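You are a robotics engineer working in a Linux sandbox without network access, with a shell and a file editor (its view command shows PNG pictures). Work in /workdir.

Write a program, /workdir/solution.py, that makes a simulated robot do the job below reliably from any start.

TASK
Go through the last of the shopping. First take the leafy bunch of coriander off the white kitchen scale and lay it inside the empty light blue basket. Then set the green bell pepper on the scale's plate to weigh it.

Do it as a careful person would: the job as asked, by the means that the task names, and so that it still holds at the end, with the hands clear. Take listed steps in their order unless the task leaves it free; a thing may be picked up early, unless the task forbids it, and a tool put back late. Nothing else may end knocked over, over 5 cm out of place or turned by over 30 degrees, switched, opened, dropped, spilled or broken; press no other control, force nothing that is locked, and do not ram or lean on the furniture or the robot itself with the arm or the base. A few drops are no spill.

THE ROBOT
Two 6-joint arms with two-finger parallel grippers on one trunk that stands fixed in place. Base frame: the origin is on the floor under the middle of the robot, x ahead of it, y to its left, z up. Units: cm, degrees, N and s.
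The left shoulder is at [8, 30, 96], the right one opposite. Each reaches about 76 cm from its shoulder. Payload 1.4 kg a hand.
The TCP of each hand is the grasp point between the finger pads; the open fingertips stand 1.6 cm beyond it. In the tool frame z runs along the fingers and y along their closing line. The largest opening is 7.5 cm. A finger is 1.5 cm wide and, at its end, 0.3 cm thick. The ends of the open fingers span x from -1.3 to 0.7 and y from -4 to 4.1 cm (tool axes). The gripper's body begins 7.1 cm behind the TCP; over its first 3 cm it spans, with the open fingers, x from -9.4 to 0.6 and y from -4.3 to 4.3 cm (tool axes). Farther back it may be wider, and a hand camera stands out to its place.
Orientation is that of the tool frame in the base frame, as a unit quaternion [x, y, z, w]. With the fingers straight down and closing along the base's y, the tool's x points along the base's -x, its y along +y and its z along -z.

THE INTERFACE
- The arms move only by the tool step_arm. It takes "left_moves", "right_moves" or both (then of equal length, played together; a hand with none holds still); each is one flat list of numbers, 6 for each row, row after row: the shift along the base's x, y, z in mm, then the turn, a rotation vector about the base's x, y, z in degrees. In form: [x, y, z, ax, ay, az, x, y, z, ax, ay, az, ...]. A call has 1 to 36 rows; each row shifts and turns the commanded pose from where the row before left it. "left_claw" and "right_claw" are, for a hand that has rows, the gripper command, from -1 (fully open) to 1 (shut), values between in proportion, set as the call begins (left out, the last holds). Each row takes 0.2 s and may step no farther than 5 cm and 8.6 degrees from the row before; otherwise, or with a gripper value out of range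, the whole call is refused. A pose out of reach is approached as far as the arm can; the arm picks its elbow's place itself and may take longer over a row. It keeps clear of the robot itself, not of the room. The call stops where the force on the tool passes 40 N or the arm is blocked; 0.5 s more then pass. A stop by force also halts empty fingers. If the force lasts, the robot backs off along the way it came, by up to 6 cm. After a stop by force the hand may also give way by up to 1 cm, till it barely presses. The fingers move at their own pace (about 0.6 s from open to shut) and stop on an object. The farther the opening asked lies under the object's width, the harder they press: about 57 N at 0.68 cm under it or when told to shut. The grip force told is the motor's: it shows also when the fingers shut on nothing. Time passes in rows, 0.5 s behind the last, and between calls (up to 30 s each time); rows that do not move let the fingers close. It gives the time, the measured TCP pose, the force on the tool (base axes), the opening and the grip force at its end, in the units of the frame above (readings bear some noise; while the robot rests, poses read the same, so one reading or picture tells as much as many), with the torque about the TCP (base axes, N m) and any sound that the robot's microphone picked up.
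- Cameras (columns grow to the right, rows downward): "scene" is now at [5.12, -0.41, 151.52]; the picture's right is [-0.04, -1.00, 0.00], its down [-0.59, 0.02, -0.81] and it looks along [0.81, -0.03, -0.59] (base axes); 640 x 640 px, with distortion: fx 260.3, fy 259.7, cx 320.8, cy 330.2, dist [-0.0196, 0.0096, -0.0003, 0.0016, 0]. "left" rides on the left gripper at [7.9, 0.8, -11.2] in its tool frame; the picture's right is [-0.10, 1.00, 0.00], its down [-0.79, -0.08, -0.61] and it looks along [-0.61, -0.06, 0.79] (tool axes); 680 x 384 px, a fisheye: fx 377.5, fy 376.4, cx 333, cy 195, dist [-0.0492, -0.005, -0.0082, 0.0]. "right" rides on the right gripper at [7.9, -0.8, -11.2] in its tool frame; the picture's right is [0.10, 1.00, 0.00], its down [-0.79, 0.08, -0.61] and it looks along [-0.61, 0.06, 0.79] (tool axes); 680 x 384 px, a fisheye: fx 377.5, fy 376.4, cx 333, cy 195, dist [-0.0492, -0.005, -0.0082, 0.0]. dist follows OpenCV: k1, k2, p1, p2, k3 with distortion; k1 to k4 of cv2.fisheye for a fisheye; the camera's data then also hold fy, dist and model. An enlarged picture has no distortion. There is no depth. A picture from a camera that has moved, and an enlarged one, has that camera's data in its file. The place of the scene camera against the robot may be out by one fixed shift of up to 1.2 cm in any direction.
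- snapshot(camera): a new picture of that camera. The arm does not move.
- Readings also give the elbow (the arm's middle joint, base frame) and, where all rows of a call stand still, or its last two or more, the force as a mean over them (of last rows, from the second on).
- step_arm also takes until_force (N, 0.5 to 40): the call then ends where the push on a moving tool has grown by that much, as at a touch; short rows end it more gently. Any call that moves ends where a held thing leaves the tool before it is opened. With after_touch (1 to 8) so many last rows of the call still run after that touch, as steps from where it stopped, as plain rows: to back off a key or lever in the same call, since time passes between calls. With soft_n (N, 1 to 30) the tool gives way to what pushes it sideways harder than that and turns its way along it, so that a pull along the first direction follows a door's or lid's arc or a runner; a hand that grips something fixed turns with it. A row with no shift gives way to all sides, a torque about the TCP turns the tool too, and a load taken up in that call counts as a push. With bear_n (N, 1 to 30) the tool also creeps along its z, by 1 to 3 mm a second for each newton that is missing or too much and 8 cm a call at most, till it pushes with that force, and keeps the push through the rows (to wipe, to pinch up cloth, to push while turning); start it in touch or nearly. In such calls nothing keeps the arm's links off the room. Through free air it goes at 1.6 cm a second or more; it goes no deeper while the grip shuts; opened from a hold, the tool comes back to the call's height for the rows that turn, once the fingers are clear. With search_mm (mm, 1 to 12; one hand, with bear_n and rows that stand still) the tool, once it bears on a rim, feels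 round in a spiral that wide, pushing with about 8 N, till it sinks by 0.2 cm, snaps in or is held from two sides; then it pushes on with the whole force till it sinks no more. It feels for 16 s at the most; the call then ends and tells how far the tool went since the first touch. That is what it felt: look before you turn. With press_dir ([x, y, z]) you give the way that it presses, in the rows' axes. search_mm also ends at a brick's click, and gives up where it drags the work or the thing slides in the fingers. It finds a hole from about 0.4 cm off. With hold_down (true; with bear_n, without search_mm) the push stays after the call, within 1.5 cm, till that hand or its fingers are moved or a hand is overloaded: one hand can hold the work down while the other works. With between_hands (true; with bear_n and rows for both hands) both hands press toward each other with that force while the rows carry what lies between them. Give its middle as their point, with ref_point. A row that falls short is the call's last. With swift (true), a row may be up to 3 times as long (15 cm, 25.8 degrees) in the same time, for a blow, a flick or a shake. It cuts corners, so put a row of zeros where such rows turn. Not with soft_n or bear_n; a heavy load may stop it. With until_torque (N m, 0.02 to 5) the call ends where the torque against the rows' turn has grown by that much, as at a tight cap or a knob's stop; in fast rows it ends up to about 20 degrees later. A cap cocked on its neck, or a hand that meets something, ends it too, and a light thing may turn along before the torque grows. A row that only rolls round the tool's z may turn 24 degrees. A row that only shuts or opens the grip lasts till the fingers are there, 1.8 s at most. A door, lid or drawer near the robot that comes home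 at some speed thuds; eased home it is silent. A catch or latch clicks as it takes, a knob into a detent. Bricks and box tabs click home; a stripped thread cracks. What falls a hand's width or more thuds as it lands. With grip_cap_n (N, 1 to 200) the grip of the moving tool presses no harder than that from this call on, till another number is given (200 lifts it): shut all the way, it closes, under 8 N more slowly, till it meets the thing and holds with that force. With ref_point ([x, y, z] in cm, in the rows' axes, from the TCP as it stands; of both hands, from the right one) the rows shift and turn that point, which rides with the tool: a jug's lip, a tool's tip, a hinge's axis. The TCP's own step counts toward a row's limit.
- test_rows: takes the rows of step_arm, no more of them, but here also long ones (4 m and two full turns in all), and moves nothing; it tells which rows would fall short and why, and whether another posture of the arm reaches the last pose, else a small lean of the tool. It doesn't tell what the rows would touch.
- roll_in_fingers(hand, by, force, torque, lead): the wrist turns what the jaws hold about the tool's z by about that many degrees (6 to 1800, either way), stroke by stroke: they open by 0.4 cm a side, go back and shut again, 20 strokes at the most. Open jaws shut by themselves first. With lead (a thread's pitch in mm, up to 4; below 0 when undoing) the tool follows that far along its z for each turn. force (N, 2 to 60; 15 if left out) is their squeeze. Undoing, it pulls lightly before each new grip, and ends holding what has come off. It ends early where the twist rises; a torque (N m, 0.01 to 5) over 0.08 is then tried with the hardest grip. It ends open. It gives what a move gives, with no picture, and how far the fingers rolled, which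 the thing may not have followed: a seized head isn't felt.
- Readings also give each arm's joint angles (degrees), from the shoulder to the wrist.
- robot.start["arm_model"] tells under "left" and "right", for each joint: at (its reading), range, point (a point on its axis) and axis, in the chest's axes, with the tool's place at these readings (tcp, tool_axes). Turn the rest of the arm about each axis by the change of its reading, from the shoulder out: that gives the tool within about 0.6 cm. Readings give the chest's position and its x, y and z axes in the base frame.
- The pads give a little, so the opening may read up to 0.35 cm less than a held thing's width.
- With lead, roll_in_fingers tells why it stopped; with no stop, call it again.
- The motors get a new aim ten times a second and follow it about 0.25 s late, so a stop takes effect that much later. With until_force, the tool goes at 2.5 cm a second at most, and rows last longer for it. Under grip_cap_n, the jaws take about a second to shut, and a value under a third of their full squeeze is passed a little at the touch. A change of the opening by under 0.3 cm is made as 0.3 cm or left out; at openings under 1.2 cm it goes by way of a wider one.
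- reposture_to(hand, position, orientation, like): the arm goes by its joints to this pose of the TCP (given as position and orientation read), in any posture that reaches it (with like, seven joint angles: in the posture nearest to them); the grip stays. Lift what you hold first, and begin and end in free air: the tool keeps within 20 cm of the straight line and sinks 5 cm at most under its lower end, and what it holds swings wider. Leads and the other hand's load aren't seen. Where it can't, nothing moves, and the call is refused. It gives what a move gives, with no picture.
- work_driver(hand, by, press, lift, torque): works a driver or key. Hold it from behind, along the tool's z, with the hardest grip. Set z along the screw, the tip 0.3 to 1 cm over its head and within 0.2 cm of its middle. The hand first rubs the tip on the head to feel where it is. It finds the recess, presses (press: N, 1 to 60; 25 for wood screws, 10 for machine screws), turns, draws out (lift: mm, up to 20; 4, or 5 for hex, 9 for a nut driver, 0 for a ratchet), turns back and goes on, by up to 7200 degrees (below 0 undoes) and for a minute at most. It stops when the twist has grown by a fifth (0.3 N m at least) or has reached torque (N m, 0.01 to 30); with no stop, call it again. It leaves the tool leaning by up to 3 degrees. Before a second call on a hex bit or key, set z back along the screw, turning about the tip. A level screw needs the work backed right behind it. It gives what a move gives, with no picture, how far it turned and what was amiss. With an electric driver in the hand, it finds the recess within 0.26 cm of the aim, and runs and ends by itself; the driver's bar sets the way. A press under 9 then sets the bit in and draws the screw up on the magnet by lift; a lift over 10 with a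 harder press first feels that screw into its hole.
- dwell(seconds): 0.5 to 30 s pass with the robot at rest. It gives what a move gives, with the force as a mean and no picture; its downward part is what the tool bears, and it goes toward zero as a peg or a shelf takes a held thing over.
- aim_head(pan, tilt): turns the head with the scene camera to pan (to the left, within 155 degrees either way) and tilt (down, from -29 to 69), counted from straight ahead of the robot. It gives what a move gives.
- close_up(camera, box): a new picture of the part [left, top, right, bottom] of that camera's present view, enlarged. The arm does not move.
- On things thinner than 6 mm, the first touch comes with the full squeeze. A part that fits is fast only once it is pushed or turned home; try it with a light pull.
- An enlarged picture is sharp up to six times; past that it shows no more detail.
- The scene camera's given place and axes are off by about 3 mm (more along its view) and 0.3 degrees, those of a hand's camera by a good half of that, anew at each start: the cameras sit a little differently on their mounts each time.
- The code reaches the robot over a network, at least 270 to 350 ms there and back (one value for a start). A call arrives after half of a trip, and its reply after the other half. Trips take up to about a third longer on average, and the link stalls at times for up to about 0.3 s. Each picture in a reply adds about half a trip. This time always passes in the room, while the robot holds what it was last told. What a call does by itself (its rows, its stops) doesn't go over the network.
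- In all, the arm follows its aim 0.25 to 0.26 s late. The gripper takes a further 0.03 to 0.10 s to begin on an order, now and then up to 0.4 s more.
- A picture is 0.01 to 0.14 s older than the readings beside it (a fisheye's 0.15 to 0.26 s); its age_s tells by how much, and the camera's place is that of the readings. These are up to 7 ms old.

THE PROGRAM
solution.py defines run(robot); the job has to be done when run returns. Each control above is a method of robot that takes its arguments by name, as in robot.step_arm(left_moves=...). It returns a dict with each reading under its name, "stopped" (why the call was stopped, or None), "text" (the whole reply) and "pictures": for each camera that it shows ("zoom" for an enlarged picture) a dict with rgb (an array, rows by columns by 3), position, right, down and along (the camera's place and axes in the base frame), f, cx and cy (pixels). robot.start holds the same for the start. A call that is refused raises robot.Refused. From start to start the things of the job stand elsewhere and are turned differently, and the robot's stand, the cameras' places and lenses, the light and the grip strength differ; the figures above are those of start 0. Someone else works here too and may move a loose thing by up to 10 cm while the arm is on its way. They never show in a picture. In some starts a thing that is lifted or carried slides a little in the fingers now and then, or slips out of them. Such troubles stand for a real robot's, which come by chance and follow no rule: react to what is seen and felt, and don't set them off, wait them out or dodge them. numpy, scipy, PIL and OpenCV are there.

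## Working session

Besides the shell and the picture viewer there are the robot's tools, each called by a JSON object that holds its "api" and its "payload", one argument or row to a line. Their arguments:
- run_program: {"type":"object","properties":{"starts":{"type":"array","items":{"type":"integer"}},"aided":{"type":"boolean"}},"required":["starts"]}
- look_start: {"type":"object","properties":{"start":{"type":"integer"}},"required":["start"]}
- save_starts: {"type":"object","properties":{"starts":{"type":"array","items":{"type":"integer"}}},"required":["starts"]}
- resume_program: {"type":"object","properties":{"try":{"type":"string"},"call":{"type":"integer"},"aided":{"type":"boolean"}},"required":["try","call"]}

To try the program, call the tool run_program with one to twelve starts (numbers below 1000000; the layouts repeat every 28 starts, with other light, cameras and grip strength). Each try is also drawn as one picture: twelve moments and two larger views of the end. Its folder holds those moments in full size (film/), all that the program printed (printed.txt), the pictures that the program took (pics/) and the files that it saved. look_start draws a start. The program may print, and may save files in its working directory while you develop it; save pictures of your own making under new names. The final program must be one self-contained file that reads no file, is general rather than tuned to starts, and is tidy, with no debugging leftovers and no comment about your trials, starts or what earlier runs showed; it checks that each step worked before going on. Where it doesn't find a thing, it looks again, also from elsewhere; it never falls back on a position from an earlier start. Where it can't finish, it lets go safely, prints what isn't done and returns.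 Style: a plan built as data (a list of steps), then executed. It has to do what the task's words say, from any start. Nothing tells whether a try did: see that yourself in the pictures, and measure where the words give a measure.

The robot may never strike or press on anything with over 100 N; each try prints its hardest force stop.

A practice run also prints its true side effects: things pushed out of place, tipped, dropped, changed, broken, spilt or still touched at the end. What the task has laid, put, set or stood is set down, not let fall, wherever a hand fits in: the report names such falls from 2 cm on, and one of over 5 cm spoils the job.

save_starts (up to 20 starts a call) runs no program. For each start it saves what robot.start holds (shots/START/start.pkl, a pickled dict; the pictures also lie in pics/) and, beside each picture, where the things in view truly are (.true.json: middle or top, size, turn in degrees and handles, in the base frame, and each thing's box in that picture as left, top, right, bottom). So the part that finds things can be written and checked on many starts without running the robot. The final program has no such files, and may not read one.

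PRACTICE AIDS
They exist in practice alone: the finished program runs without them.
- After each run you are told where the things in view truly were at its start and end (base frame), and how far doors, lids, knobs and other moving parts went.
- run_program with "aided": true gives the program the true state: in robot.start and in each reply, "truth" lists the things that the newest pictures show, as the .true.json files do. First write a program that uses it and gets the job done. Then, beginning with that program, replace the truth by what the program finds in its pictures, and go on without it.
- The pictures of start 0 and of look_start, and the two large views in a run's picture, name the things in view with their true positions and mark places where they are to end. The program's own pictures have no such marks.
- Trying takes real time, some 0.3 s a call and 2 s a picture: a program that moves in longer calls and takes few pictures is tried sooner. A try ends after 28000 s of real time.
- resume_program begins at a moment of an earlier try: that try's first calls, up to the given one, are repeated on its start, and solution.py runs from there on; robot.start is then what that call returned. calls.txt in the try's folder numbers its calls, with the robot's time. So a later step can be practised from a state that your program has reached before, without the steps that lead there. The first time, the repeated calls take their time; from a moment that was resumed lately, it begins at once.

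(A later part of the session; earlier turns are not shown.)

```bash
cd /workdir; cat src/e_see.py
```

```text
# ---------------------------------------------------------------- seeing

def disc(radius):
    size = 2 * max(int(round(radius)), 1) + 1
    return cv2.getStructuringElement(cv2.MORPH_ELLIPSE, (size, size))


class View:
    """One picture with its camera, and the balls (centres, radii) that may hide things in it."""

    def __init__(self, picture, blockers, margin):
        self.origin = np.array(picture["position"], float)
        self.axes = np.array([picture[name] for name in ("right", "down", "along")], float)
        self.f = picture["f"]
        self.matrix = np.array([[self.f, 0, picture["cx"]], [0, picture.get("fy", self.f), picture["cy"]], [0, 0, 1]])
        self.dist = np.array(picture.get("dist", np.zeros(5)), float)
        self.fisheye = picture.get("model") == "fisheye"
        self.blockers, self.margin = blockers, margin
        rgb = cv2.GaussianBlur(np.asarray(picture["rgb"], np.float32), (0, 0), 0.8) + 3
        self.size = np.array(rgb.shape[1::-1])
        shares = rgb / rgb.mean(-1, keepdims=True)
        greyish = (np.ptp(shares, axis=-1) < 0.3) & (rgb.min(-1) > 40)
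        if greyish.mean() > 0.1:
            rgb /= np.median(shares[greyish], 0)
        red, green, blue = np.moveaxis(rgb, -1, 0)
        self.light, self.shade = np.log(rgb.mean(-1)), np.log(green + 7)
        self.green = (green > 1.17 * red) & (green > 1.35 * blue) & (green > 18)
        self.blue = (blue > 1.27 * red) & (blue < 3.5 * red) & (blue > 1.1 * green) & (blue > 45)
        self.tan = (red > 1.35 * blue) & (red > 0.95 * green) & (red > 40)

    def pixels(self, points):
        local = ((points - self.origin) @ self.axes.T).reshape(-1, 1, 3)
        local[..., 2] = np.maximum(local[..., 2], 0.25 * length(local))
        project = cv2.fisheye.projectPoints if self.fisheye else cv2.projectPoints
        return project(local, np.zeros(3), np.zeros(3), self.matrix, self.dist)[0].reshape(points.shape[:-1] + (2,))

    def rays(self, pixels):
        undistort = cv2.fisheye.undistortPoints if self.fisheye else cv2.undistortPoints
        flat = undistort(np.asarray(pixels, float).reshape(-1, 1, 2), self.matrix, self.dist)[:, 0]
        rays = np.c_[flat, np.ones(len(flat))] @ self.axes
        return rays / length(rays)[:, None]

    def on_level(self, pixels, z):
        rays = self.rays(pixels)
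        return self.origin + rays * ((z - self.origin[2]) / np.minimum(rays[:, 2:], -0.05))

    def pixels_per_cm(self, point):
        return self.f / length(point - self.origin)

    def sample(self, image, points):
        pixels = self.pixels(points).astype(np.float32).reshape(-1, points.shape[-2], 2)
        return cv2.remap(image.astype(np.float32), pixels, None, cv2.INTER_LINEAR).reshape(points.shape[:-1])

    def miss(self, rays, balls):
        """By how much each ray misses the nearest of some balls."""
        centres = balls[0] - self.origin
        aside = (centres ** 2).sum(-1) - over(rays @ centres.T, 0) ** 2
        return (np.sqrt(over(aside, 0)) - balls[1]).min(-1)

    def shows(self, points):
        """Whether the lines of sight to points lie inside the picture and clear of the blockers."""
        pixels, rays = self.pixels(points), points - self.origin
        inside = ((pixels > 3) & (pixels < self.size - 4)).all(-1)
        return inside & (self.miss(rays / length(rays)[..., None], self.blockers) > self.margin)


def solid(mask, scale):
    """A mask without its thin streaks, such as stems; scale is in pixels per cm."""
    mask = mask.astype(np.uint8)
    return (mask & cv2.dilate(cv2.morphologyEx(mask, cv2.MORPH_OPEN, disc(0.3 * scale)), disc(0.3 * scale))) > 0


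def blobs(mask, gap, least):
    """Pixel lists of the mask's patches with at least so many pixels, largest first; small gaps are bridged."""
    mask = cv2.medianBlur(mask.astype(np.uint8), 3)
    _, labels = cv2.connectedComponents(cv2.morphologyEx(mask, cv2.MORPH_CLOSE, disc(gap)))
    labels *= mask
    sizes = np.bincount(labels.ravel())
    return [np.argwhere(labels == k)[:, ::-1] for k in np.argsort(-sizes) if k and sizes[k] >= least]


def fit(view, pixels, guess, yaws, leeway):
    """Fit a thing's outline to a patch of pixels; returns the thing and the misfit in cm.

    The patch's and the outline's reach are compared in many directions. Where the patch ends at
    a blocker or the picture's edge, the outline may reach farther. Leeway is how far x, y and z may
    be expected to lie from the guess.
    """
    rays = view.rays(cv2.convexHull(pixels.astype(np.int32))[:, 0])
    ahead = rays.mean(0) / length(rays.mean(0))
    across = np.cross(ahead, view.axes[0])
    across /= length(across)
    a = np.linspace(0, 2 * np.pi, 36, endpoint=False)
    directions = np.outer(np.cos(a), across) + np.outer(np.sin(a), np.cross(ahead, across))
    distance = length(guess.centre - view.origin)

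    def reach(vectors):
        return distance * (vectors / np.maximum(vectors @ ahead, 0.2 * length(vectors))[:, None]) @ directions.T

    seen = reach(rays)
    whole = view.shows(view.origin + distance * rays)[seen.argmax(0)]

    def errors(values):
        outline = spread((values[:3], turn(Z, values[3])), guess.kind.outline)
        error = reach(outline - view.origin).max(0) + values[4] - seen.max(0)
        error = np.where(whole, error, np.minimum(error, 0))
        return np.r_[error / 0.5, (values[:3] - guess.centre) / leeway, values[4] / 0.15]

    best = min((least_squares(errors, np.r_[guess.centre, yaw, 0], x_scale=[1, 1, 1, 10, 0.3], loss="soft_l1",
                              bounds=([-np.inf] * 4 + [-0.5], [np.inf] * 4 + [0.5]), max_nfev=40) for yaw in yaws),
               key=lambda result: result.cost)
    misfit = 0.5 * np.sqrt((best.fun[:len(a)] ** 2).sum() / max(whole.sum(), 1))
    return Thing(guess.kind, best.x[:3], best.x[3]), misfit if whole.sum() >= 10 else np.inf


def blue_patches(view):
    """Patches of blue on the counter near the robot, each with the point that it lies at."""
    scale = view.f / 85
    for pixels in blobs(view.blue, 0.5 * scale, 30 * scale ** 2):
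        point = view.on_level(pixels.mean(0), COUNTER + 6)[0]
        if 25 < point[0] < 100 and abs(point[1]) < 90:
            yield pixels, point


def find_basket(view):
    fits = [fit(view, pixels, Thing(BASKET, np.r_[point[:2], COUNTER], 0), (0, 45, 90, 135), (50, 50, 0.01))
            for pixels, point in blue_patches(view) if len(pixels) > 120 * view.pixels_per_cm(point) ** 2]
    basket, misfit = min(fits, key=lambda pair: pair[1], default=(None, np.inf))
    return basket if misfit < 0.55 else None


def contrast(image, weight, sigma):
    """Each pixel's brightness against its surroundings, with strong differences capped."""
    mean = cv2.GaussianBlur(image * weight, (0, 0), sigma) / (cv2.GaussianBlur(weight, (0, 0), sigma) + 1e-3)
    return np.tanh((image - mean) / 0.08) * weight


def find_scale(view, middle, reach):
    """Match a drawing of the scale's top (plate, display, button) against the counter seen from above."""
    step, half = 1 / 3, 42

    def grid(n, m):
        return np.dstack(np.meshgrid(np.arange(-n, n + 1), np.arange(-m, m + 1), [0], indexing="ij")) * step

    points = grid(*(np.array(reach) / step).astype(int) + half) + [middle[0], middle[1], PLATE]
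    coloured = cv2.dilate((view.green | view.blue | view.tan).astype(np.uint8), disc(0.4 * view.pixels_per_cm(middle)))
    weight = (view.shows(points) & (view.sample(coloured, points) < 0.2)).astype(np.float32)
    top = contrast(view.sample(view.light, points), weight, 0.8 / step)
    best = (0, None)
    for yaw in range(0, 360, 4):
        p = grid(half, half) @ turn(Z, yaw)
        outside = rectangle_distance(p, *SCALE_HALF, 2)
        drawing = (0.25 * (outside < 0) - 0.4 * (rectangle_distance(p + [8.6, 0, 0], 1.2, 3) < 0)
                   - 1.2 * (length((p - TARE_BUTTON)[..., :2]) < 0.9)).astype(np.float32)
        drawing = contrast(cv2.GaussianBlur(drawing, (0, 0), 0.6), np.ones_like(drawing), 0.8 / step)
        area = (outside < 1.5).astype(np.float32)
        drawing *= area
        energy = cv2.matchTemplate(top ** 2, area, cv2.TM_CCORR) + 0.01 * area.sum()
        shown = cv2.matchTemplate(weight, drawing ** 2, cv2.TM_CCORR)
        score = cv2.matchTemplate(top, drawing, cv2.TM_CCORR) / np.sqrt(energy * np.maximum(shown, 0.5 * (drawing ** 2).sum()))
        row, column = np.unravel_index(score.argmax(), score.shape)
        if score.max() > best[0]:
            best = score.max(), Thing(SCALE, np.r_[points[row + half, column + half, :2], COUNTER], yaw)
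    return best[1] if best[0] > 0.5 else None


def green_spots(view):
    """Points within the arms' reach where something small and green lies."""
    scale, spots = view.f / 85, []
    for pixels in blobs(view.green, 0.4 * scale, 4 * scale ** 2):
        point = view.on_level(pixels.mean(0), COUNTER + 3)[0]
        area = len(pixels) / view.pixels_per_cm(point) ** 2
        if area < 150 and point[0] > 25 and min(length(point - arm_root(hand)) for hand in HANDS) < 84:
            spots.append(point)
    return spots


def root_share(view, bunch):
    """How much tan shows where a bunch's roots should be."""
    zone = np.array([[x, y, 0] for x in np.arange(2.5, 9, 0.2) for y in np.arange(-1.2, 1.3, 0.2)])
    return view.sample(view.tan, spread(bunch.pose, zone)).mean()


def find_greens(view, room, point):
    """The pepper (smooth) and the coriander (rough, with roots) in an enlarged picture, each with its misfit."""
    scale = view.pixels_per_cm(point)
    fine, coarse = (cv2.GaussianBlur(view.shade, (0, 0), cm * scale) for cm in (0.1, 0.2))
    rough = np.abs(fine - coarse) > 0.018
    smooth = (cv2.GaussianBlur((view.green & ~rough).astype(np.float32), (0, 0), 0.6 * scale) > 0.6).astype(np.uint8)
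    smooth = cv2.dilate(cv2.morphologyEx(smooth, cv2.MORPH_OPEN, disc(0.8 * scale)), disc(1.3 * scale)) > 0
    # Where the two touch in the picture, a whole patch fits neither, and its parts are the next best.
    for mask, doubt in ((view.green, 0), (view.green & smooth, 0.15), (view.green & ~smooth, 0.15)):
        for pixels in blobs(mask, 0.4 * scale, 12 * scale ** 2):
            kind = CORIANDER if rough[pixels[:, 1], pixels[:, 0]].mean() > 0.66 else PEPPER
            level = room.ground(view.on_level(pixels.mean(0), COUNTER + 3)[0])
            guess = Thing(kind, view.on_level(pixels.mean(0), level + kind.height)[0], 0)
            thing, misfit = fit(view, pixels, guess, range(0, 360, 60), (50, 50, 0.01))
            if kind is CORIANDER:
                flipped = replace(thing, centre=thing.point([-7.5, 0, 0]), yaw=thing.yaw + 180)
                thing = max(thing, flipped, key=lambda bunch: root_share(view, bunch))
                thing, misfit = fit(view, pixels, thing, [thing.yaw], (50, 50, 0.01))
                misfit += 3 * over(0.15, root_share(view, thing))
            rise = room.ground(thing.centre) - level
            sight = thing.centre - view.origin
            yield replace(thing, centre=thing.centre + sight * rise / sight[2]), misfit + doubt
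```

```bash
cd /workdir; cat src/f_robot.py src/g_job.py; cat dev.py
```

```text
# ---------------------------------------------------------------- moving and looking

class Arm:
    """One arm: its latest reading, and the posture that it is aiming at, which its soft joints lag behind."""

    def __init__(self, robot, hand):
        self.robot, self.hand, self.reading = robot, hand, robot.start
        self.park = np.array([55.0 * HANDS[hand], -15, 85, 70, 0, 0])
        self.aim = self.posture

    @property
    def pose(self):
        return (np.array(self.reading[f"{self.hand}_position"], float),
                Rotation.from_quat(self.reading[f"{self.hand}_orientation"]).as_matrix())

    @property
    def posture(self):
        return posture_of(self.hand, self.pose)[0]

    @property
    def gap(self):
        return float(self.reading[f"{self.hand}_finger_gap"])

    def balls(self):
        return arm_balls(self.hand, self.posture, self.gap)

    def step(self, rows, **options):
        self.reading = self.robot.step_arm(**{f"{self.hand}_moves": np.ravel(rows).tolist()}, **options)
        if self.reading["stopped"]:
            self.aim = self.posture
        return self.reading["stopped"]

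    def move(self, postures, pace=3.0):
        """Move through postures at up to pace cm a row, easing in and out."""
        def rows_of(way):
            positions, rotations = pose_of(self.hand, way)
            turns = Rotation.from_matrix(rotations[1:] @ np.swapaxes(rotations[:-1], -1, -2))
            return np.c_[10 * np.diff(positions, axis=0), np.degrees(turns.as_rotvec())]

        way = np.vstack([self.aim, postures])
        way = resample(way, np.arange(len(way)), np.linspace(0, len(way) - 1, 600))
        rows = rows_of(way)
        effort = np.r_[0, np.cumsum(np.maximum(length(rows[:, :3]) / 10, length(rows[:, 3:]) / 2.2) / pace + 1e-9)]
        count = int(np.ceil(effort[-1]))
        rows = rows_of(resample(way, effort, effort[-1] * np.r_[0, np.arange(0.5, count), count] / count))
        self.aim = way[-1]
        for first in range(0, len(rows), 36):
            if self.step(rows[first:first + 36]):
                raise Setback(f"the {self.hand} hand was {self.reading['stopped']}")

    def slide(self, pose, pace=1.5):
        """Move straight to a pose."""
        position, rotation = self.pose
        twist = Rotation.from_matrix(pose[1] @ rotation.T).as_rotvec()
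        self.move([nearest_posture(self.hand, (position + k * (pose[0] - position),
                                               Rotation.from_rotvec(k * twist).as_matrix() @ rotation))
                   for k in np.linspace(0, 1, 13)[1:]], pace)

    def settle(self, pose, pace=1.0):
        """Slide to a pose and make up for what the joints' friction holds back."""
        self.slide(pose, pace)
        goal = self.aim
        for _ in range(3):
            if length(self.pose[0] - pose_of(self.hand, goal)[0]) > 0.25:
                self.move([np.clip(self.aim + goal - self.posture, LOWEST - 2, HIGHEST + 2)], pace)

    def touch_down(self):
        """Sink until the hand or its load bears lightly on what is below."""
        lag = self.aim - self.posture
        self.step(np.zeros(60), bear_n=2, press_dir=[0, 0, -1])
        self.aim = self.posture + lag

    def open(self, gap):
        self.step(np.zeros(12), **{f"{self.hand}_claw": float(np.clip(1 - 2 * gap / OPEN, -1, 1))})

    def shut(self, squeeze):
        self.step(np.zeros(48), **{f"{self.hand}_claw": 1.0}, grip_cap_n=squeeze)


class Eyes:
    """The head camera and the hands' cameras."""

    def __init__(self, robot, arms):
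        self.robot, self.arms = robot, arms
        self.lens = robot.start["pictures"]["scene"]
        self.shift = np.zeros(3)

    def blockers(self):
        return tuple(np.concatenate(part) for part in zip(*(arm.balls() for arm in self.arms.values())))

    def head_view(self, picture):
        return View({**picture, "position": picture["position"] + self.shift}, self.blockers(), 1.5)

    def wide(self, pan, tilt):
        self.robot.aim_head(pan=pan, tilt=tilt)
        return self.head_view(self.robot.snapshot(camera="scene")["pictures"]["scene"])

    def close(self, point, size):
        """An enlarged picture of so many cm round a point."""
        distance = np.hypot(*point[:2]) - np.hypot(*self.lens["position"][:2])
        height = self.lens["position"][2] - point[2]
        self.robot.aim_head(pan=float(np.degrees(np.arctan2(point[1], point[0]))),
                            tilt=float(min(np.degrees(np.arctan2(height, distance)), 68)))
        half = size / 2 * self.lens["f"] / np.hypot(distance, height)
        box = [int(self.lens[axis] + side * half) for side in (-1, 1) for axis in ("cx", "cy")]
        return self.head_view(self.robot.close_up(camera="scene", box=box)["pictures"]["zoom"])

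    def hand_view(self, arm):
        centres, radii = arm.balls()
        picture = self.robot.snapshot(camera=arm.hand)["pictures"][arm.hand]
        return View(picture, (centres[IN_SIGHT], radii[IN_SIGHT]), 0.3)

    def spot(self, room, point):
        """The green things round a point: for each kind the best match, with its misfit."""
        matches = sorted(find_greens(self.close(point, 34), room, point), key=lambda match: -match[1])
        return {thing.kind: (thing, misfit) for thing, misfit in matches if misfit < 0.42}

    def spot_basket(self, point):
        return find_basket(self.close(np.r_[point[:2], COUNTER + 7], 56))

    def spot_scale(self, point):
        return find_scale(self.close(np.r_[point[:2], PLATE], 56), point, (12, 12))

    def survey(self, wanted):
        """Find the things afresh; the head turns on until the scale, the basket and the wanted thing are found."""
        room, misfits = Room(), {}
        for pan, tilt in ((0, 48), (-30, 44), (30, 44), (0, 36)):
            view = self.wide(pan, tilt)
            if SCALE not in room.things:
                room.note(find_scale(view, np.array([57, 5, PLATE]), (24, 45)))
            for _, point in blue_patches(view):
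                if BASKET not in room.things:
                    room.note(self.spot_basket(point))
            for point in green_spots(view):
                known = [kind for kind in misfits if room.things[kind].distance(point) < 2]
                if not known and len(misfits) < 2:
                    for kind, (thing, misfit) in self.spot(room, point).items():
                        if misfit < misfits.get(kind, np.inf):
                            room.things[kind], misfits[kind] = thing, misfit
            if all(kind in room.things for kind in (SCALE, BASKET, wanted)):
                break
        return room

    def peer(self, arm, room, thing):
        """Where a hand's camera sees a thing that should lie about here; None if it does not show well."""
        view = self.hand_view(arm)
        outline = spread(thing.pose, thing.kind.outline)
        others = [other for kind, other in room.things.items() if kind.balls is not None and kind is not thing.kind]
        patches = []
        green = solid(view.green, view.pixels_per_cm(thing.centre)) if thing.kind is CORIANDER else view.green
        for pixels in blobs(green, 4, 150):
            rays = view.rays(pixels)
            miss = view.miss(rays, (outline, 0.5))
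            mine = np.all([miss < 4] + [miss < view.miss(rays, other.balls()) for other in others], 0)
            if (miss < 0.5).mean() > 0.2 and mine.any():
                patches.append(pixels[mine])
        if not patches:
            return None
        seen, misfit = fit(view, np.vstack(patches), thing, [thing.yaw - 15, thing.yaw + 15], (3, 3, 0.3))
        return replace(seen, centre=np.r_[seen.centre[:2], thing.centre[2]]) if misfit < 0.5 else None


# ---------------------------------------------------------------- the job

def lies_at(room, thing, site):
    """Whether a thing lies where the site wants it."""
    if site is in_basket:
        return rectangle_distance(room.things[BASKET].local(thing.balls()[0]), *BASKET_HALF).max() < 1.5
    return np.abs(room.things[SCALE].local(thing.centre) - PLATE_MIDDLE)[:2].max() < 4


def displaced(before, after, period=360):
    """By how many cm a thing is seen to have moved, counting its turn at a hand's width from its middle."""
    return length(after.centre - before.centre) + 8 * abs(np.radians(wrapped(after.yaw - before.yaw, period)))


class Job:
    def __init__(self, robot):
        self.arms = {hand: Arm(robot, hand) for hand in HANDS}
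        self.eyes = Eyes(robot, self.arms)
        self.room = Room()

    def clear_view(self):
        """Raise both hands straight up, with the fingers drawn in, and swing them aside."""
        for arm in self.arms.values():
            arm.open(1.5)
            position, rotation = arm.pose
            arm.slide((np.r_[position[:2], max(position[2], TRAVEL_HEIGHT)], rotation))
            arm.move([arm.park])

    def way_to(self, arm, posture, load=np.zeros((0, 4))):
        return plan_way(self.room, arm.hand, arm.posture, posture, arm.gap, load)[0]

    def withdraw(self, arm):
        arm.move(self.way_to(arm, arm.park))

    def take(self, arm, leg):
        """Come near a thing, look at it ever closer and grip it; returns its pose in the tool frame."""
        kind, room = leg.kind, self.room
        arm.open(opening_for(kind))
        arm.move(self.way_to(arm, look_posture(room, leg)))
        surveyed = room.things[kind]
        again = self.eyes.spot(room, surveyed.centre).get(kind)
        if again and displaced(surveyed, again[0]) > 2:
            raise Setback(f"the {kind.name} has been moved")
        for standoff in (5.5, 3, 0):
            seen = self.eyes.peer(arm, room, room.things[kind])
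            if seen is None and room.things[kind] is surveyed or seen and displaced(room.things[kind], seen) > 4.5:
                raise Setback(f"the {kind.name} is not where it was")
            room.note(seen)
            leg = leg.adjusted(room)
            (arm.slide if standoff > 4 else arm.settle)(backed_off(leg.grip_pose(room), standoff))
        thing = room.things[kind]
        if again:
            self.recalibrate(0.4 * (thing.centre - again[0].centre), but=kind)
        arm.shut(kind.squeeze)
        del room.things[kind]
        position, rotation = arm.pose
        held = turn(Z, leg.facing) @ turn(X, leg.values[2]) @ turn(Y, leg.values[1]) @ DOWN
        centre = (thing.centre - position) @ rotation
        along = leg.values[3]
        centre = centre + along * (thing.pose[1][:, 0] @ rotation)
        grip = (centre * [1, 0, 1] - along * held.T[:, 0], held.T)
        self.check_hold(arm, kind)
        arm.slide((position + 3 * Z, rotation), 1.0)
        self.check_hold(arm, kind)
        return grip

    def recalibrate(self, error, but):
        """Correct the head camera's place, and what it has found, by what a hand's camera saw."""
        error = np.clip(error, -2.5, 2.5) * [1, 1, 0]
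        self.eyes.shift += error
        for kind, thing in self.room.things.items():
            if kind is not but:
                thing.centre = thing.centre + error

    @staticmethod
    def check_hold(arm, kind):
        if arm.gap < 0.25 * kind.width:
            raise Setback(f"the {kind.name} is not in the fingers")

    def put(self, arm, leg, grip):
        """Carry the held thing to its site, see that the site is still there, lower the thing and let go."""
        kind, room = leg.kind, self.room
        load = np.c_[spread(grip, kind.balls[:, :3]), kind.balls[:, 3]]
        for _ in range(3):
            def cost(*values):
                return lay_cost(room, arm.hand, kind, grip, leg.site, *values)
            total, values = search(lambda *v: cost(*v)[0], LAY_RANGES)
            _, (position, rotation), laid = cost(*values)
            way = self.way_to(arm, nearest_posture(arm.hand, (position + 2 * Z, rotation)), load)
            heights = pose_of(arm.hand, way)[0][:, 2]
            top = max(np.flatnonzero(heights > heights.max() - 1.5)[-1], 1)
            arm.move(way[:top], 2.0)
            self.check_hold(arm, kind)
            if not self.site_moved(leg.site):
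                break
        arm.move(way[top:], 1.5)
        self.check_hold(arm, kind)
        arm.settle((position + 0.8 * Z, rotation))
        arm.touch_down()
        self.check_hold(arm, kind)
        arm.open(arm.gap + LET_GO)
        room.note(laid)
        arm.slide(backed_off(arm.pose, 3.5), 1.0)
        room.note(self.eyes.peer(arm, room, laid))

    def site_moved(self, site):
        kind = BASKET if site is in_basket else SCALE
        before = self.room.things[kind]
        after = (self.eyes.spot_basket if kind is BASKET else self.eyes.spot_scale)(before.centre)
        if after is None or displaced(before, after, 180) < 1.5:
            return False
        self.room.note(after)
        return True

    def bring(self, kind, site):
        """Bring a thing to a site, looking afresh after every leg and every setback, until it is seen to lie there."""
        detour = 3
        for _ in range(7):
            last = self.room.things.get(kind)
            self.room = self.eyes.survey(kind)
            if kind not in self.room.things and last and site is in_basket and lies_at(self.room, last, site):
                return
            if kind not in self.room.things:
                raise Setback(f"the {kind.name} is not to be seen")
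            if lies_at(self.room, self.room.things[kind], site):
                return
            leg = choose_leg(self.room, kind, site, detour)
            arm = self.arms[leg.hand]
            try:
                self.put(arm, leg, self.take(arm, leg))
                detour += 4
            except Setback as setback:
                print(f"Trying again: {setback}.")
                arm.open(opening_for(kind))
            self.withdraw(arm)
        raise Setback("too many attempts")


PLAN = [
    ("raise the hands out of the head camera's way", Job.clear_view, ()),
    ("lay the coriander in the basket", Job.bring, (CORIANDER, in_basket)),
    ("set the pepper on the scale's plate", Job.bring, (PEPPER, on_plate)),
]


def run(robot):
    job = Job(robot)
    for number, (name, action, arguments) in enumerate(PLAN):
        try:
            action(job, *arguments)
        except (Setback, robot.Refused) as trouble:
            print(f"Stopped: {trouble}. Not done: {'; '.join(step[0] for step in PLAN[number:])}.")
            return
        print(f"Done: {name}.")
import numpy as np, pickle, time, functools
import core as C
from core import *
np.set_printoptions(precision=2,suppress=True,linewidth=200)
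NAMES={'coriander':'coriander bunch','pepper':'green pepper','basket':'blue basket','scale':'kitchen scale'}
LOG=open('log.txt','w');STATE={'n':0,'T':{},'t':0};DATA=[]
def log(*a): print('%3d %5.1f'%(STATE['n'],STATE['t']),*a,file=LOG,flush=True)
class Proxy:
    def __init__(s,r): s._r=r;s.start=r.start;s.Refused=r.Refused
    def __getattr__(s,name):
        f=getattr(s._r,name)
        def g(**k):
            r=f(**k);STATE['n']+=1;STATE['t']=r.get('t',STATE['t'])
            if r.get('pictures'):
                STATE['T']={t['name']:t for t in r.get('truth',[])};STATE['pic']=list(r['pictures'].values())[0];STATE['r']=r
            if name=='step_arm':
                h='left' if 'left_moves' in k else 'right'
                o={a:b for a,b in k.items() if 'moves' not in a}
                extra=[(a,b) for a,b in r.items() if 'reach' in a or 'sound' in a]
                if 'bear_n' in k: log(r['text'][:600].replace('\n',' | '))
                log('   ',h,len(k[h+'_moves'])//6,o or '','->',np.array(r[h+'_position']),'gap',r[h+'_finger_gap'],'F',np.array(r[h+'_wrist_force']),r['stopped'] or '',extra or '')
            return r
        return g
def true(kind):
    t=STATE['T'].get(NAMES[kind.name])
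    return t and Thing(kind,np.array(t['centre'],float),t['yaw']+(90 if kind is SCALE else 0))
def show(th):
    if th is None: return 'None'
    s='%s %s %.0f'%(th.kind.name,th.centre,th.yaw);t=true(th.kind)
    if t: s+=' ERR %s %.1f'%((th.centre-t.centre)[:2 if th.kind in(BASKET,SCALE) else 3],wrapped(th.yaw-t.yaw,180 if th.kind is BASKET else 360))
    return s
def hook(owner,name,after):
    f=getattr(owner,name)
    @functools.wraps(f)
    def g(*a,**k):
        t0=time.time();r=f(*a,**k);after(r,time.time()-t0,*a,**k);return r
    setattr(owner,name,g)
hook(Eyes,'spot',lambda r,dt,*a:log('spot',[(show(t),round(m,2)) for t,m in r.values()]))
hook(Eyes,'spot_basket',lambda r,dt,*a:log('basket',show(r)))
hook(Eyes,'spot_scale',lambda r,dt,*a:log('scale',show(r)))
hook(Eyes,'survey',lambda r,dt,*a:log('SURVEY',[show(t) for t in r.things.values()]))
hook(Eyes,'peer',lambda r,dt,s,arm,room,thing,*a,**k:log('peer',show(r),'misfit %.2f'%STATE.get('misfit',-1)))
def keep(tag,**k):
    r=STATE['r'];DATA.append(dict(tag=tag,n=STATE['n'],pic=STATE['pic'],truth=STATE['T'],read={a:b for a,b in r.items() if a.startswith(('left','right'))},**k));pickle.dump(DATA,open('data.pkl','wb'))
hook(Eyes,'peer',lambda r,dt,s,arm,room,thing,*a,**k:keep('peer',hand=arm.hand,kind=thing.kind.name,guess=(thing.centre,thing.yaw),pose=arm.pose,gap=arm.gap))
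hook(C,'fit',lambda r,dt,*a,**k:STATE.update(misfit=r[1]))
hook(C,'choose_leg',lambda r,dt,*a,**k:log('LEG',r.hand,r.site.__name__,'%.1f'%r.cost,r.facing,r.values,'%.0fs'%dt))
hook(C,'plan_way',lambda r,dt,*a,**k:log('way clearance %.1f'%r[1]))
hook(Arm,'settle',lambda r,dt,s,pose,*a:log('settled',s.pose[0]-pose[0],'%.1f deg'%np.degrees(Rotation.from_matrix(s.pose[1]@pose[1].T).magnitude()),s.posture))
def after_move(r,dt,s,postures,*a):
    P=np.vstack([STATE.get(s.hand,s.aim),postures]);STATE[s.hand]=s.aim
    log('      lag',s.aim-s.posture,'dir',P[-1]-P[max(len(P)*5//6-1,0)],'cart',s.pose[0]-pose_of(s.hand,s.aim)[0])
def after_take(grip,dt,job,arm,leg,*a):
    STATE['held']=(arm,leg.kind,grip);held(job)
def held(job):
    arm,kind,grip=STATE['held']
    if 'truth' not in job.eyes.robot.start: return
    job.eyes.robot.snapshot(camera=arm.hand);t=STATE['T'].get(NAMES[kind.name]);p,R=arm.pose
    keep('held',hand=arm.hand,kind=kind.name,grip=grip,pose=arm.pose,gap=arm.gap)
    if t: log('HELD est-true',p+R@grip[0]-t['centre'],'axis est',R@grip[1][:,0],'yaw est %.1f'%np.degrees(np.arctan2(*(R@grip[1][:,0])[1::-1])),'true',t['yaw'],'tilt',t.get('tilt'))
hook(Job,'take',after_take)
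hook(Job,'site_moved',lambda r,dt,job,*a:(keep('site',hand=STATE['held'][0].hand,kind=STATE['held'][1].name,grip=STATE['held'][2],pose=STATE['held'][0].pose,blockers=job.eyes.blockers()),held(job)))
def run(robot):
    _print=print
    C.print=lambda *a:(log('PRINT',*a),_print(*a))
    C.run(Proxy(robot))
```

```bash
cd /workdir; ls runs; cat runs/008_start23/log.txt | cut -c1-220 | grep -v "^ *[0-9]* *[0-9.]*     \(left\|right\)" | head -150
```

```text
003_start0
004_start0
005_start0
005_start1
005_start2
005_start26
005_start27
005_start3
005_start4
005_start5
005_start6
005_start7
006_start0
006_start3
007_start0
007_start7
008_start10
008_start14
008_start16
008_start23
008_start4
008_start5
  6  16.5 PRINT Done: raise the hands out of the head camera's way.
 10  21.1 basket basket [ 47.79 -25.02  86.  ] 180 ERR [ 1.19 -0.02] -0.4
 12  23.4 spot [('coriander [56.29 -1.3  89.6 ] 271 ERR [1.29 0.4  0.1 ] 1.5', np.float64(0.13))]
 14  25.8 spot [('pepper [60.39 23.66 88.6 ] 178 ERR [ 1.29  0.66 -0.  ] 1.2', np.float64(0.08))]
 14  25.8 SURVEY ['scale [54.   -3.67 86.  ] 0', 'basket [ 47.79 -25.02  86.  ] 180 ERR [ 1.19 -0.02] -0.4', 'coriander [56.29 -1.3  89.6 ] 271 ERR [1.29 0.4  0.1 ] 1.5', 'pepper [60.39 23.66 88.6 ] 178 ERR [ 1.29  0.66 
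 14  25.8 LEG right in_basket 5.8 180 [ -7.92 -37.94 -11.78  -5.97  -0.05   0.13  -0.36  -3.62  -0.37] 12s
 15  39.3 way clearance 3.3
 18  47.4 spot [('coriander [56.39 -1.35 89.6 ] -88 ERR [1.39 0.35 0.1 ] 2.1', np.float64(0.13))]
 19  47.4 peer coriander [54.55  6.73 89.6 ] 234 ERR [-0.45  8.43  0.1 ] -35.7 misfit 0.28
 19  47.4 PRINT Trying again: the coriander is not where it was.
 20  50.1 way clearance 3.3
 25  60.7 basket basket [ 47.79 -25.03  86.  ] 180 ERR [ 1.19 -0.03] -0.4
 27  62.9 spot [('coriander [56.31 -1.29 89.6 ] 272 ERR [1.31 0.41 0.1 ] 1.7', np.float64(0.14))]
 29  65.3 spot [('pepper [60.4  23.66 88.6 ] 178 ERR [ 1.3   0.66 -0.  ] 1.5', np.float64(0.07))]
 29  65.3 SURVEY ['scale [54.   -3.67 86.  ] 0', 'basket [ 47.79 -25.03  86.  ] 180 ERR [ 1.19 -0.03] -0.4', 'coriander [56.31 -1.29 89.6 ] 272 ERR [1.31 0.41 0.1 ] 1.7', 'pepper [60.4  23.66 88.6 ] 178 ERR [ 1.3   0.66 
 29  65.3 LEG right in_basket 5.8 180 [ -7.31 -37.83 -12.09  -6.04  -0.02   0.1   -0.35  -4.69  -0.41] 11s
 30  78.3 way clearance 3.3
 33  86.5 spot [('coriander [56.39 -1.37 89.6 ] -88 ERR [1.39 0.33 0.1 ] 2.0', np.float64(0.14))]
 34  86.5 peer None misfit 0.52
 34  86.5 PRINT Trying again: the coriander is not where it was.
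 35  89.0 way clearance 3.3
 40  99.9 basket basket [ 47.81 -25.02  86.  ] 180 ERR [ 1.21 -0.02] -0.4
 42 102.2 spot [('coriander [56.31 -1.31 89.6 ] 272 ERR [1.31 0.39 0.1 ] 1.7', np.float64(0.13))]
 44 104.7 spot [('pepper [60.38 23.66 88.6 ] 179 ERR [ 1.28  0.66 -0.  ] 1.5', np.float64(0.08))]
 44 104.7 SURVEY ['scale [54.   -3.67 86.  ] 0', 'basket [ 47.81 -25.02  86.  ] 180 ERR [ 1.21 -0.02] -0.4', 'coriander [56.31 -1.31 89.6 ] 272 ERR [1.31 0.39 0.1 ] 1.7', 'pepper [60.38 23.66 88.6 ] 179 ERR [ 1.28  0.66 
 44 104.7 LEG right in_basket 5.9 180 [ -8.41 -37.7  -11.98  -6.    -0.04   0.11  -0.36  -4.31   0.56] 12s
 45 117.0 way clearance 3.3
 48 125.0 spot [('coriander [56.4  -1.37 89.6 ] -88 ERR [1.4  0.33 0.1 ] 2.1', np.float64(0.15))]
 49 125.0 peer coriander [54.61  7.24 89.6 ] 234 ERR [-0.39  8.94  0.1 ] -35.8 misfit 0.30
 49 125.0 PRINT Trying again: the coriander is not where it was.
 50 127.6 way clearance 3.3
 55 138.8 basket basket [ 47.8  -25.03  86.  ] -0 ERR [ 1.2  -0.03] -0.4
 57 141.1 spot [('coriander [56.3 -1.3 89.6] 272 ERR [1.3 0.4 0.1] 1.5', np.float64(0.14))]
 59 143.5 spot [('pepper [60.4  23.66 88.6 ] 178 ERR [ 1.3   0.66 -0.  ] 1.3', np.float64(0.08))]
 59 143.5 SURVEY ['scale [54.   -3.67 86.  ] 0', 'basket [ 47.8  -25.03  86.  ] -0 ERR [ 1.2  -0.03] -0.4', 'coriander [56.3 -1.3 89.6] 272 ERR [1.3 0.4 0.1] 1.5', 'pepper [60.4  23.66 88.6 ] 178 ERR [ 1.3   0.66 -0.  ] 
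 59 143.5 LEG right in_basket 6.3 180 [-11.36 -35.83 -11.8   -5.91   0.13  -0.09   0.54  -9.52   4.03] 11s
 60 155.5 way clearance 3.4
 63 163.6 spot [('coriander [56.39 -1.36 89.6 ] -88 ERR [1.39 0.34 0.1 ] 2.0', np.float64(0.15))]
 64 163.6 peer coriander [54.8 -0.3 89.6] 258 ERR [-0.2  1.4  0.1] -11.7 misfit 0.20
 66 167.9 peer coriander [54.6   1.39 89.6 ] 257 ERR [-0.4   3.09  0.1 ] -12.6 misfit 0.17
 68 172.0 settled [-0.07  0.04 -0.15] 0.3 deg [ 35.85  55.7   42.07  45.77  11.2  -39.38]
 69 172.0 peer coriander [54.49  0.62 89.6 ] 260 ERR [-0.51  2.32  0.1 ] -9.8 misfit 0.17
 71 176.0 settled [0.11 0.12 0.18] 0.6 deg [ 35.03  60.19  38.61  46.02  12.82 -39.33]
 74 182.2 HELD est-true [-0.88  2.49  0.02] axis est [-0.27 -0.96 -0.01] yaw est -105.4 true -90.0 tilt 0
 74 182.2 way clearance 1.6
 77 189.9 basket basket [ 47.09 -25.14  86.  ] -5 ERR [0.29 0.76] -0.7
 78 189.9 HELD est-true [-0.48  1.96  3.33] axis est [-0.75 -0.59 -0.29] yaw est -142.0 true -117.0 tilt 44
 78 189.9 way clearance 1.5
 81 195.5 basket basket [ 47.28 -25.12  86.  ] 176 ERR [0.48 0.78] 0.3
 82 195.5 HELD est-true [0.01 1.82 3.9 ] axis est [-0.89 -0.38 -0.26] yaw est -156.7 true -134.0 tilt 47
 85 203.2 settled [0.09 0.   0.07] 0.3 deg [  4.26  23.33 102.86  14.83   7.7    1.87]
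 86 206.1 t: 206.1 | left_position: [22.16, 53.09, 114.19] | left_orientation: [-0.434, 0.834, 0.158, 0.301] | left_wrist_force: [0.7, 0.6, 1.0] | left_mean force: [0.17, 0.04, 0.4] | left_moment: [-0.03, 0.03, 0.01] | l
 89 209.5 peer coriander [ 45.54 -25.79  88.2 ] 200 ERR [1.24 0.21 0.1 ] 4.4 misfit 0.49
 89 209.5 way clearance -0.3
 94 221.0 basket basket [ 45.76 -25.21  86.  ] 175 ERR [0.36 0.79] 0.6
 96 223.1 spot [('coriander [ 44.79 -25.56  88.2 ] 559 ERR [0.49 0.44 0.1 ] 3.4', np.float64(0.23))]
 98 225.8 spot [('pepper [59.62 24.46 88.6 ] 179 ERR [ 0.52  1.46 -0.  ] 1.8', np.float64(0.07))]
 98 225.8 SURVEY ['scale [53.33 -3.   86.  ] 0', 'basket [ 45.76 -25.21  86.  ] 175 ERR [0.36 0.79] 0.6', 'coriander [ 44.79 -25.56  88.2 ] 559 ERR [0.49 0.44 0.1 ] 3.4', 'pepper [59.62 24.46 88.6 ] 179 ERR [ 0.52  1.46 
 98 225.8 PRINT Done: lay the coriander in the basket.
102 231.6 basket basket [ 45.78 -25.21  86.  ] 175 ERR [0.38 0.79] 0.6
104 233.7 spot [('coriander [ 44.78 -25.55  88.2 ] 559 ERR [0.48 0.45 0.1 ] 3.3', np.float64(0.23))]
106 236.4 spot [('pepper [59.61 24.46 88.6 ] 179 ERR [ 0.51  1.46 -0.  ] 1.7', np.float64(0.08))]
106 236.4 SURVEY ['scale [53.33 -3.   86.  ] 0', 'basket [ 45.78 -25.21  86.  ] 175 ERR [0.38 0.79] 0.6', 'coriander [ 44.78 -25.55  88.2 ] 559 ERR [0.48 0.45 0.1 ] 3.3', 'pepper [59.61 24.46 88.6 ] 179 ERR [ 0.51  1.46 
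106 236.4 LEG left on_plate 0.8 180 [ -0.09 -30.52  -1.94   0.8   -0.01   0.01   0.75   0.21   1.93] 3s
107 241.9 way clearance 6.3
110 248.7 spot []
111 248.7 peer pepper [60.1  22.47 88.6 ] 178 ERR [ 1.   -0.53 -0.  ] 1.2 misfit 0.09
113 252.3 peer pepper [59.81 22.62 88.6 ] 174 ERR [ 0.71 -0.38 -0.  ] -3.2 misfit 0.11
117 258.4 settled [ 0.06 -0.01 -0.07] 0.3 deg [-7.31 41.74 65.47 42.84 -1.05 -1.66]
118 258.4 peer pepper [59.75 22.6  88.6 ] 158 ERR [ 0.65 -0.4  -0.  ] -18.9 misfit 0.12
121 264.2 settled [ 0.1  -0.03 -0.09] 0.3 deg [-6.18 45.52 65.46 40.09 -8.35 13.26]
124 269.8 HELD est-true [ 0.79 -0.32  0.09] axis est [-0.93  0.37  0.01] yaw est 158.2 true 167.0 tilt 20
124 269.8 way clearance 6.2
127 277.2 scale scale [53. -3. 86.] 0 ERR [0.  1.2] 0.0
128 277.2 HELD est-true [ 0.74 -0.9   0.37] axis est [-0.87  0.49 -0.07] yaw est 150.4 true 160.0 tilt 18
132 284.4 settled [-0.11  0.06 -0.07] 0.2 deg [-33.89  57.08  39.85  50.34   1.05  -4.35]
133 287.2 t: 287.2 | left_position: [54.73, -2.76, 90.24] | left_orientation: [0.24, 0.925, -0.088, 0.28] | left_wrist_force: [10.4, -7.4, 4.2] | left_mean force: [10.06, -6.3, 3.05] | left_moment: [0.1, 0.13, 0.0] | lef
136 290.7 peer pepper [55.18 -3.92 90.4 ] 117 ERR [ 0.58 -1.72 -0.  ] -42.5 misfit 0.10
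136 290.7 way clearance -0.3
141 303.8 basket basket [ 45.76 -25.21  86.  ] 175 ERR [0.36 0.79] 0.6
143 305.9 spot [('coriander [ 44.79 -25.56  88.2 ] 199 ERR [0.49 0.44 0.1 ] 3.4', np.float64(0.24))]
145 308.3 spot [('pepper [55.81  1.16 90.4 ] 162 ERR [0.71 1.06 0.  ] -0.5', np.float64(0.15))]
145 308.3 SURVEY ['scale [53.33 -3.   86.  ] 0', 'basket [ 45.76 -25.21  86.  ] 175 ERR [0.36 0.79] 0.6', 'coriander [ 44.79 -25.56  88.2 ] 199 ERR [0.49 0.44 0.1 ] 3.4', 'pepper [55.81  1.16 90.4 ] 162 ERR [0.71 1.06 0.
145 308.3 LEG left on_plate 0.9 180 [ -0.15 -30.57  -2.     0.8   -0.     0.02   0.75   0.26   1.89] 3s
146 313.2 way clearance 6.1
149 320.8 spot []
150 320.8 peer pepper [55.94 -1.36 90.4 ] 153 ERR [ 0.84 -1.46  0.  ] -8.7 misfit 0.07
152 324.6 peer pepper [55.6  -1.07 90.4 ] 154 ERR [ 0.5  -1.17  0.  ] -8.2 misfit 0.10
154 328.7 settled [ 0.22 -0.06 -0.07] 0.1 deg [-32.06  55.84  36.59  56.33   1.57  -5.83]
155 328.7 peer pepper [55.62 -1.07 90.4 ] 154 ERR [ 0.52 -1.17  0.  ] -7.8 misfit 0.07
156 331.4 settled [-0.    0.22 -0.  ] 0.8 deg [-31.9   57.1   40.53  51.57   1.32  -5.66]
159 337.1 HELD est-true [ 0.73 -0.76  0.05] axis est [-0.9   0.44  0.02] yaw est 154.0 true 161.0 tilt 24
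159 337.1 way clearance 6.5
162 342.3 scale scale [53. -3. 86.] 0 ERR [0.  1.2] 0.0
163 342.3 HELD est-true [ 0.57 -0.87  0.4 ] axis est [-0.88  0.47 -0.  ] yaw est 151.8 true 155.0 tilt 26
168 350.5 settled [-0.54  0.07 -0.57] 1.4 deg [-33.91  57.78  38.92  52.06   0.59  -5.88]
169 353.3 t: 353.3 | left_position: [54.19, -2.74, 90.27] | left_orientation: [0.231, 0.932, -0.09, 0.264] | left_wrist_force: [7.7, -4.3, 3.2] | left_mean force: [9.59, -5.84, 3.1] | left_moment: [0.08, 0.02, -0.04] | l
172 356.7 peer pepper [54.61 -3.68 90.4 ] 120 ERR [ 0.41 -1.48 -0.  ] -33.6 misfit 0.07
172 356.7 way clearance -0.5
177 369.4 basket basket [ 45.77 -25.21  86.  ] -5 ERR [0.37 0.79] 0.6
179 371.4 spot [('coriander [ 44.79 -25.55  88.2 ] 199 ERR [0.49 0.45 0.1 ] 3.3', np.float64(0.23))]
181 373.8 spot [('pepper [58.02  1.86 90.4 ] 141 ERR [ 0.72  1.06 -0.1 ] -1.1', np.float64(0.11))]
181 373.8 SURVEY ['scale [53.33 -3.   86.  ] 0', 'basket [ 45.77 -25.21  86.  ] -5 ERR [0.37 0.79] 0.6', 'coriander [ 44.79 -25.55  88.2 ] 199 ERR [0.49 0.45 0.1 ] 3.3', 'pepper [58.02  1.86 90.4 ] 141 ERR [ 0.72  1.06 -
181 373.8 LEG left on_plate 0.9 180 [  0.7  -32.78   0.3    0.8    0.     0.02   0.72   0.6    0.31] 3s
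182 379.0 way clearance 6.3
185 386.9 spot []
186 386.9 peer pepper [58.2  -1.35 90.4 ] 130 ERR [ 0.9  -2.15 -0.1 ] -12.3 misfit 0.05
186 386.9 PRINT Trying again: the pepper is not where it was.
187 389.6 way clearance 5.5
192 400.4 basket basket [ 45.78 -25.23  86.  ] 175 ERR [0.38 0.77] 0.6
194 402.4 spot [('coriander [ 44.78 -25.56  88.2 ] 559 ERR [0.48 0.44 0.1 ] 3.5', np.float64(0.24))]
196 405.0 spot [('pepper [58.02  1.87 90.4 ] 141 ERR [ 0.72  1.07 -0.1 ] -1.1', np.float64(0.11))]
196 405.0 SURVEY ['scale [53.33 -3.   86.  ] 0', 'basket [ 45.78 -25.23  86.  ] 175 ERR [0.38 0.77] 0.6', 'coriander [ 44.78 -25.56  88.2 ] 559 ERR [0.48 0.44 0.1 ] 3.5', 'pepper [58.02  1.87 90.4 ] 141 ERR [ 0.72  1.07 
196 405.0 LEG left on_plate 0.9 180 [  0.63 -32.78   0.36   0.8    0.     0.02   0.72   0.6    0.38] 3s
197 409.7 way clearance 6.3
200 417.5 spot []
201 417.5 peer pepper [58.2  -1.32 90.4 ] 129 ERR [ 0.9  -2.12 -0.1 ] -13.0 misfit 0.05
201 417.5 PRINT Trying again: the pepper is not where it was.
202 420.2 way clearance 5.4
207 431.0 basket basket [ 45.78 -25.22  86.  ] -5 ERR [0.38 0.78] 0.6
209 433.0 spot [('coriander [ 44.77 -25.54  88.2 ] 199 ERR [0.47 0.46 0.1 ] 3.2', np.float64(0.24))]
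211 435.4 spot [('pepper [58.01  1.86 90.4 ] 141 ERR [ 0.71  1.06 -0.1 ] -1.0', np.float64(0.11))]
211 435.4 SURVEY ['scale [53.33 -3.   86.  ] 0', 'basket [ 45.78 -25.22  86.  ] -5 ERR [0.38 0.78] 0.6', 'coriander [ 44.77 -25.54  88.2 ] 199 ERR [0.47 0.46 0.1 ] 3.2', 'pepper [58.01  1.86 90.4 ] 141 ERR [ 0.71  1.06 -
211 435.4 LEG left on_plate 0.9 180 [  0.61 -32.77   0.12   0.8    0.     0.02   0.72   0.59   0.38] 3s
212 440.0 way clearance 6.3
215 447.9 spot []
216 447.9 peer pepper [58.19 -1.36 90.4 ] 129 ERR [ 0.89 -2.16 -0.1 ] -13.0 misfit 0.05
216 447.9 PRINT Trying again: the pepper is not where it was.
217 450.6 way clearance 5.2
222 461.3 basket basket [ 45.77 -25.21  86.  ] 175 ERR [0.37 0.79] 0.6
224 463.3 spot [('coriander [ 44.78 -25.54  88.2 ] 559 ERR [0.48 0.46 0.1 ] 3.2', np.float64(0.23))]
226 465.7 spot [('pepper [58.02  1.85 90.4 ] 141 ERR [ 0.72  1.05 -0.1 ] -1.2', np.float64(0.11))]
226 465.7 SURVEY ['scale [53.33 -3.   86.  ] 0', 'basket [ 45.77 -25.21  86.  ] 175 ERR [0.37 0.79] 0.6', 'coriander [ 44.78 -25.54  88.2 ] 559 ERR [0.48 0.46 0.1 ] 3.2', 'pepper [58.02  1.85 90.4 ] 141 ERR [ 0.72  1.05 
226 465.7 LEG left on_plate 0.9 180 [  0.7  -32.78   0.36   0.8    0.     0.02   0.72   0.6    0.31] 2s
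227 470.1 way clearance 6.3
230 477.8 spot []
231 477.8 peer pepper [58.19 -1.34 90.4 ] 129 ERR [ 0.89 -2.14 -0.1 ] -12.8 misfit 0.05
231 477.8 PRINT Trying again: the pepper is not where it was.
232 480.4 way clearance 5.5
237 491.0 basket basket [ 45.79 -25.22  86.  ] -5 ERR [0.39 0.78] 0.6
239 493.0 spot [('coriander [ 44.79 -25.55  88.2 ] 199 ERR [0.49 0.45 0.1 ] 3.3', np.float64(0.23))]
241 495.4 spot [('pepper [58.02  1.86 90.4 ] 141 ERR [ 0.72  1.06 -0.1 ] -1.3', np.float64(0.11))]
241 495.4 SURVEY ['scale [53.33 -3.   86.  ] 0', 'basket [ 45.79 -25.22  86.  ] -5 ERR [0.39 0.78] 0.6', 'coriander [ 44.79 -25.55  88.2 ] 199 ERR [0.49 0.45 0.1 ] 3.3', 'pepper [58.02  1.86 90.4 ] 141 ERR [ 0.72  1.06 -
241 495.4 LEG left on_plate 0.9 180 [  0.74 -32.78   0.32   0.8    0.     0.02   0.72   0.6    0.33] 2s
242 499.7 way clearance 6.3
245 507.4 spot []
246 507.4 peer pepper [58.19 -1.32 90.4 ] 129 ERR [ 0.89 -2.12 -0.1 ] -12.7 misfit 0.05
246 507.4 PRINT Trying again: the pepper is not where it was.
247 510.0 way clearance 5.4
248 516.3 PRINT Stopped: too many attempts. Not done: set the pepper on the scale's plate.
```

```bash
cd /workdir; ls runs/008_start23 runs/008_start23/pics | head -120; cat runs/008_start23/printed.txt | tail -30; cat mont.py
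```

```text
runs/008_start23:
calls.txt
data.pkl
film
film.png
log.txt
pics
printed.txt
solution.py

runs/008_start23/pics:
000_left.json
000_left.png
000_right.json
000_right.png
000_scene.json
000_scene.png
010_scene.json
010_scene.png
012_zoom.json
012_zoom.png
015_zoom.json
015_zoom.png
017_zoom.json
017_zoom.png
023_zoom.json
023_zoom.png
024_right.json
024_right.png
029_scene.json
029_scene.png
031_zoom.json
031_zoom.png
033_zoom.json
033_zoom.png
036_zoom.json
036_zoom.png
042_zoom.json
042_zoom.png
043_right.json
043_right.png
048_scene.json
048_scene.png
050_zoom.json
050_zoom.png
053_zoom.json
053_zoom.png
055_zoom.json
055_zoom.png
061_zoom.json
061_zoom.png
062_right.json
062_right.png
067_scene.json
067_scene.png
069_zoom.json
069_zoom.png
071_zoom.json
071_zoom.png
074_zoom.json
074_zoom.png
079_zoom.json
079_zoom.png
081_right.json
081_right.png
083_right.json
083_right.png
086_right.json
086_right.png
092_right.json
092_right.png
096_zoom.json
096_zoom.png
097_right.json
097_right.png
100_zoom.json
100_zoom.png
101_right.json
101_right.png
109_right.json
109_right.png
113_scene.json
113_scene.png
115_zoom.json
115_zoom.png
117_zoom.json
117_zoom.png
119_zoom.json
119_zoom.png
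121_scene.json
121_scene.png
123_zoom.json
123_zoom.png
125_zoom.json
125_zoom.png
127_zoom.json
127_zoom.png
132_zoom.json
132_zoom.png
133_left.json
133_left.png
135_left.json
135_left.png
141_left.json
141_left.png
148_left.json
148_left.png
151_zoom.json
151_zoom.png
152_left.json
152_left.png
161_left.json
161_left.png
165_scene.json
165_scene.png
167_zoom.json
167_zoom.png
169_zoom.json
169_zoom.png
171_zoom.json
Done: raise the hands out of the head camera's way.
Trying again: the coriander is not where it was.
Trying again: the coriander is not where it was.
Trying again: the coriander is not where it was.
Done: lay the coriander in the basket.
Trying again: the pepper is not where it was.
Trying again: the pepper is not where it was.
Trying again: the pepper is not where it was.
Trying again: the pepper is not where it was.
Trying again: the pepper is not where it was.
Stopped: too many attempts. Not done: set the pepper on the scale's plate.
import sys
from PIL import Image, ImageDraw
import os
def mont(files,out,cols=2,w=640):
    ims=[Image.open(f).convert('RGB') for f in files]
    ims=[im.resize((w,int(im.height*w/im.width)),Image.LANCZOS) for im in ims]
    rows=[ims[i:i+cols] for i in range(0,len(ims),cols)]
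    H=sum(max(i.height for i in r) for r in rows)
    M=Image.new('RGB',(w*cols,H));y=0;k=0
    for r in rows:
        for j,im in enumerate(r):
            d=ImageDraw.Draw(im);t='/'.join(files[k].split('/')[-3:]);d.rectangle((0,0,6*len(t)+4,12),fill=(0,0,0));d.text((2,0),t,fill=(255,255,0));k+=1
            M.paste(im,(j*w,y))
        y+=max(i.height for i in r)
    M.save(out)
if __name__=='__main__':
    mont(sys.argv[4:],sys.argv[1],int(sys.argv[2]),int(sys.argv[3]))
```

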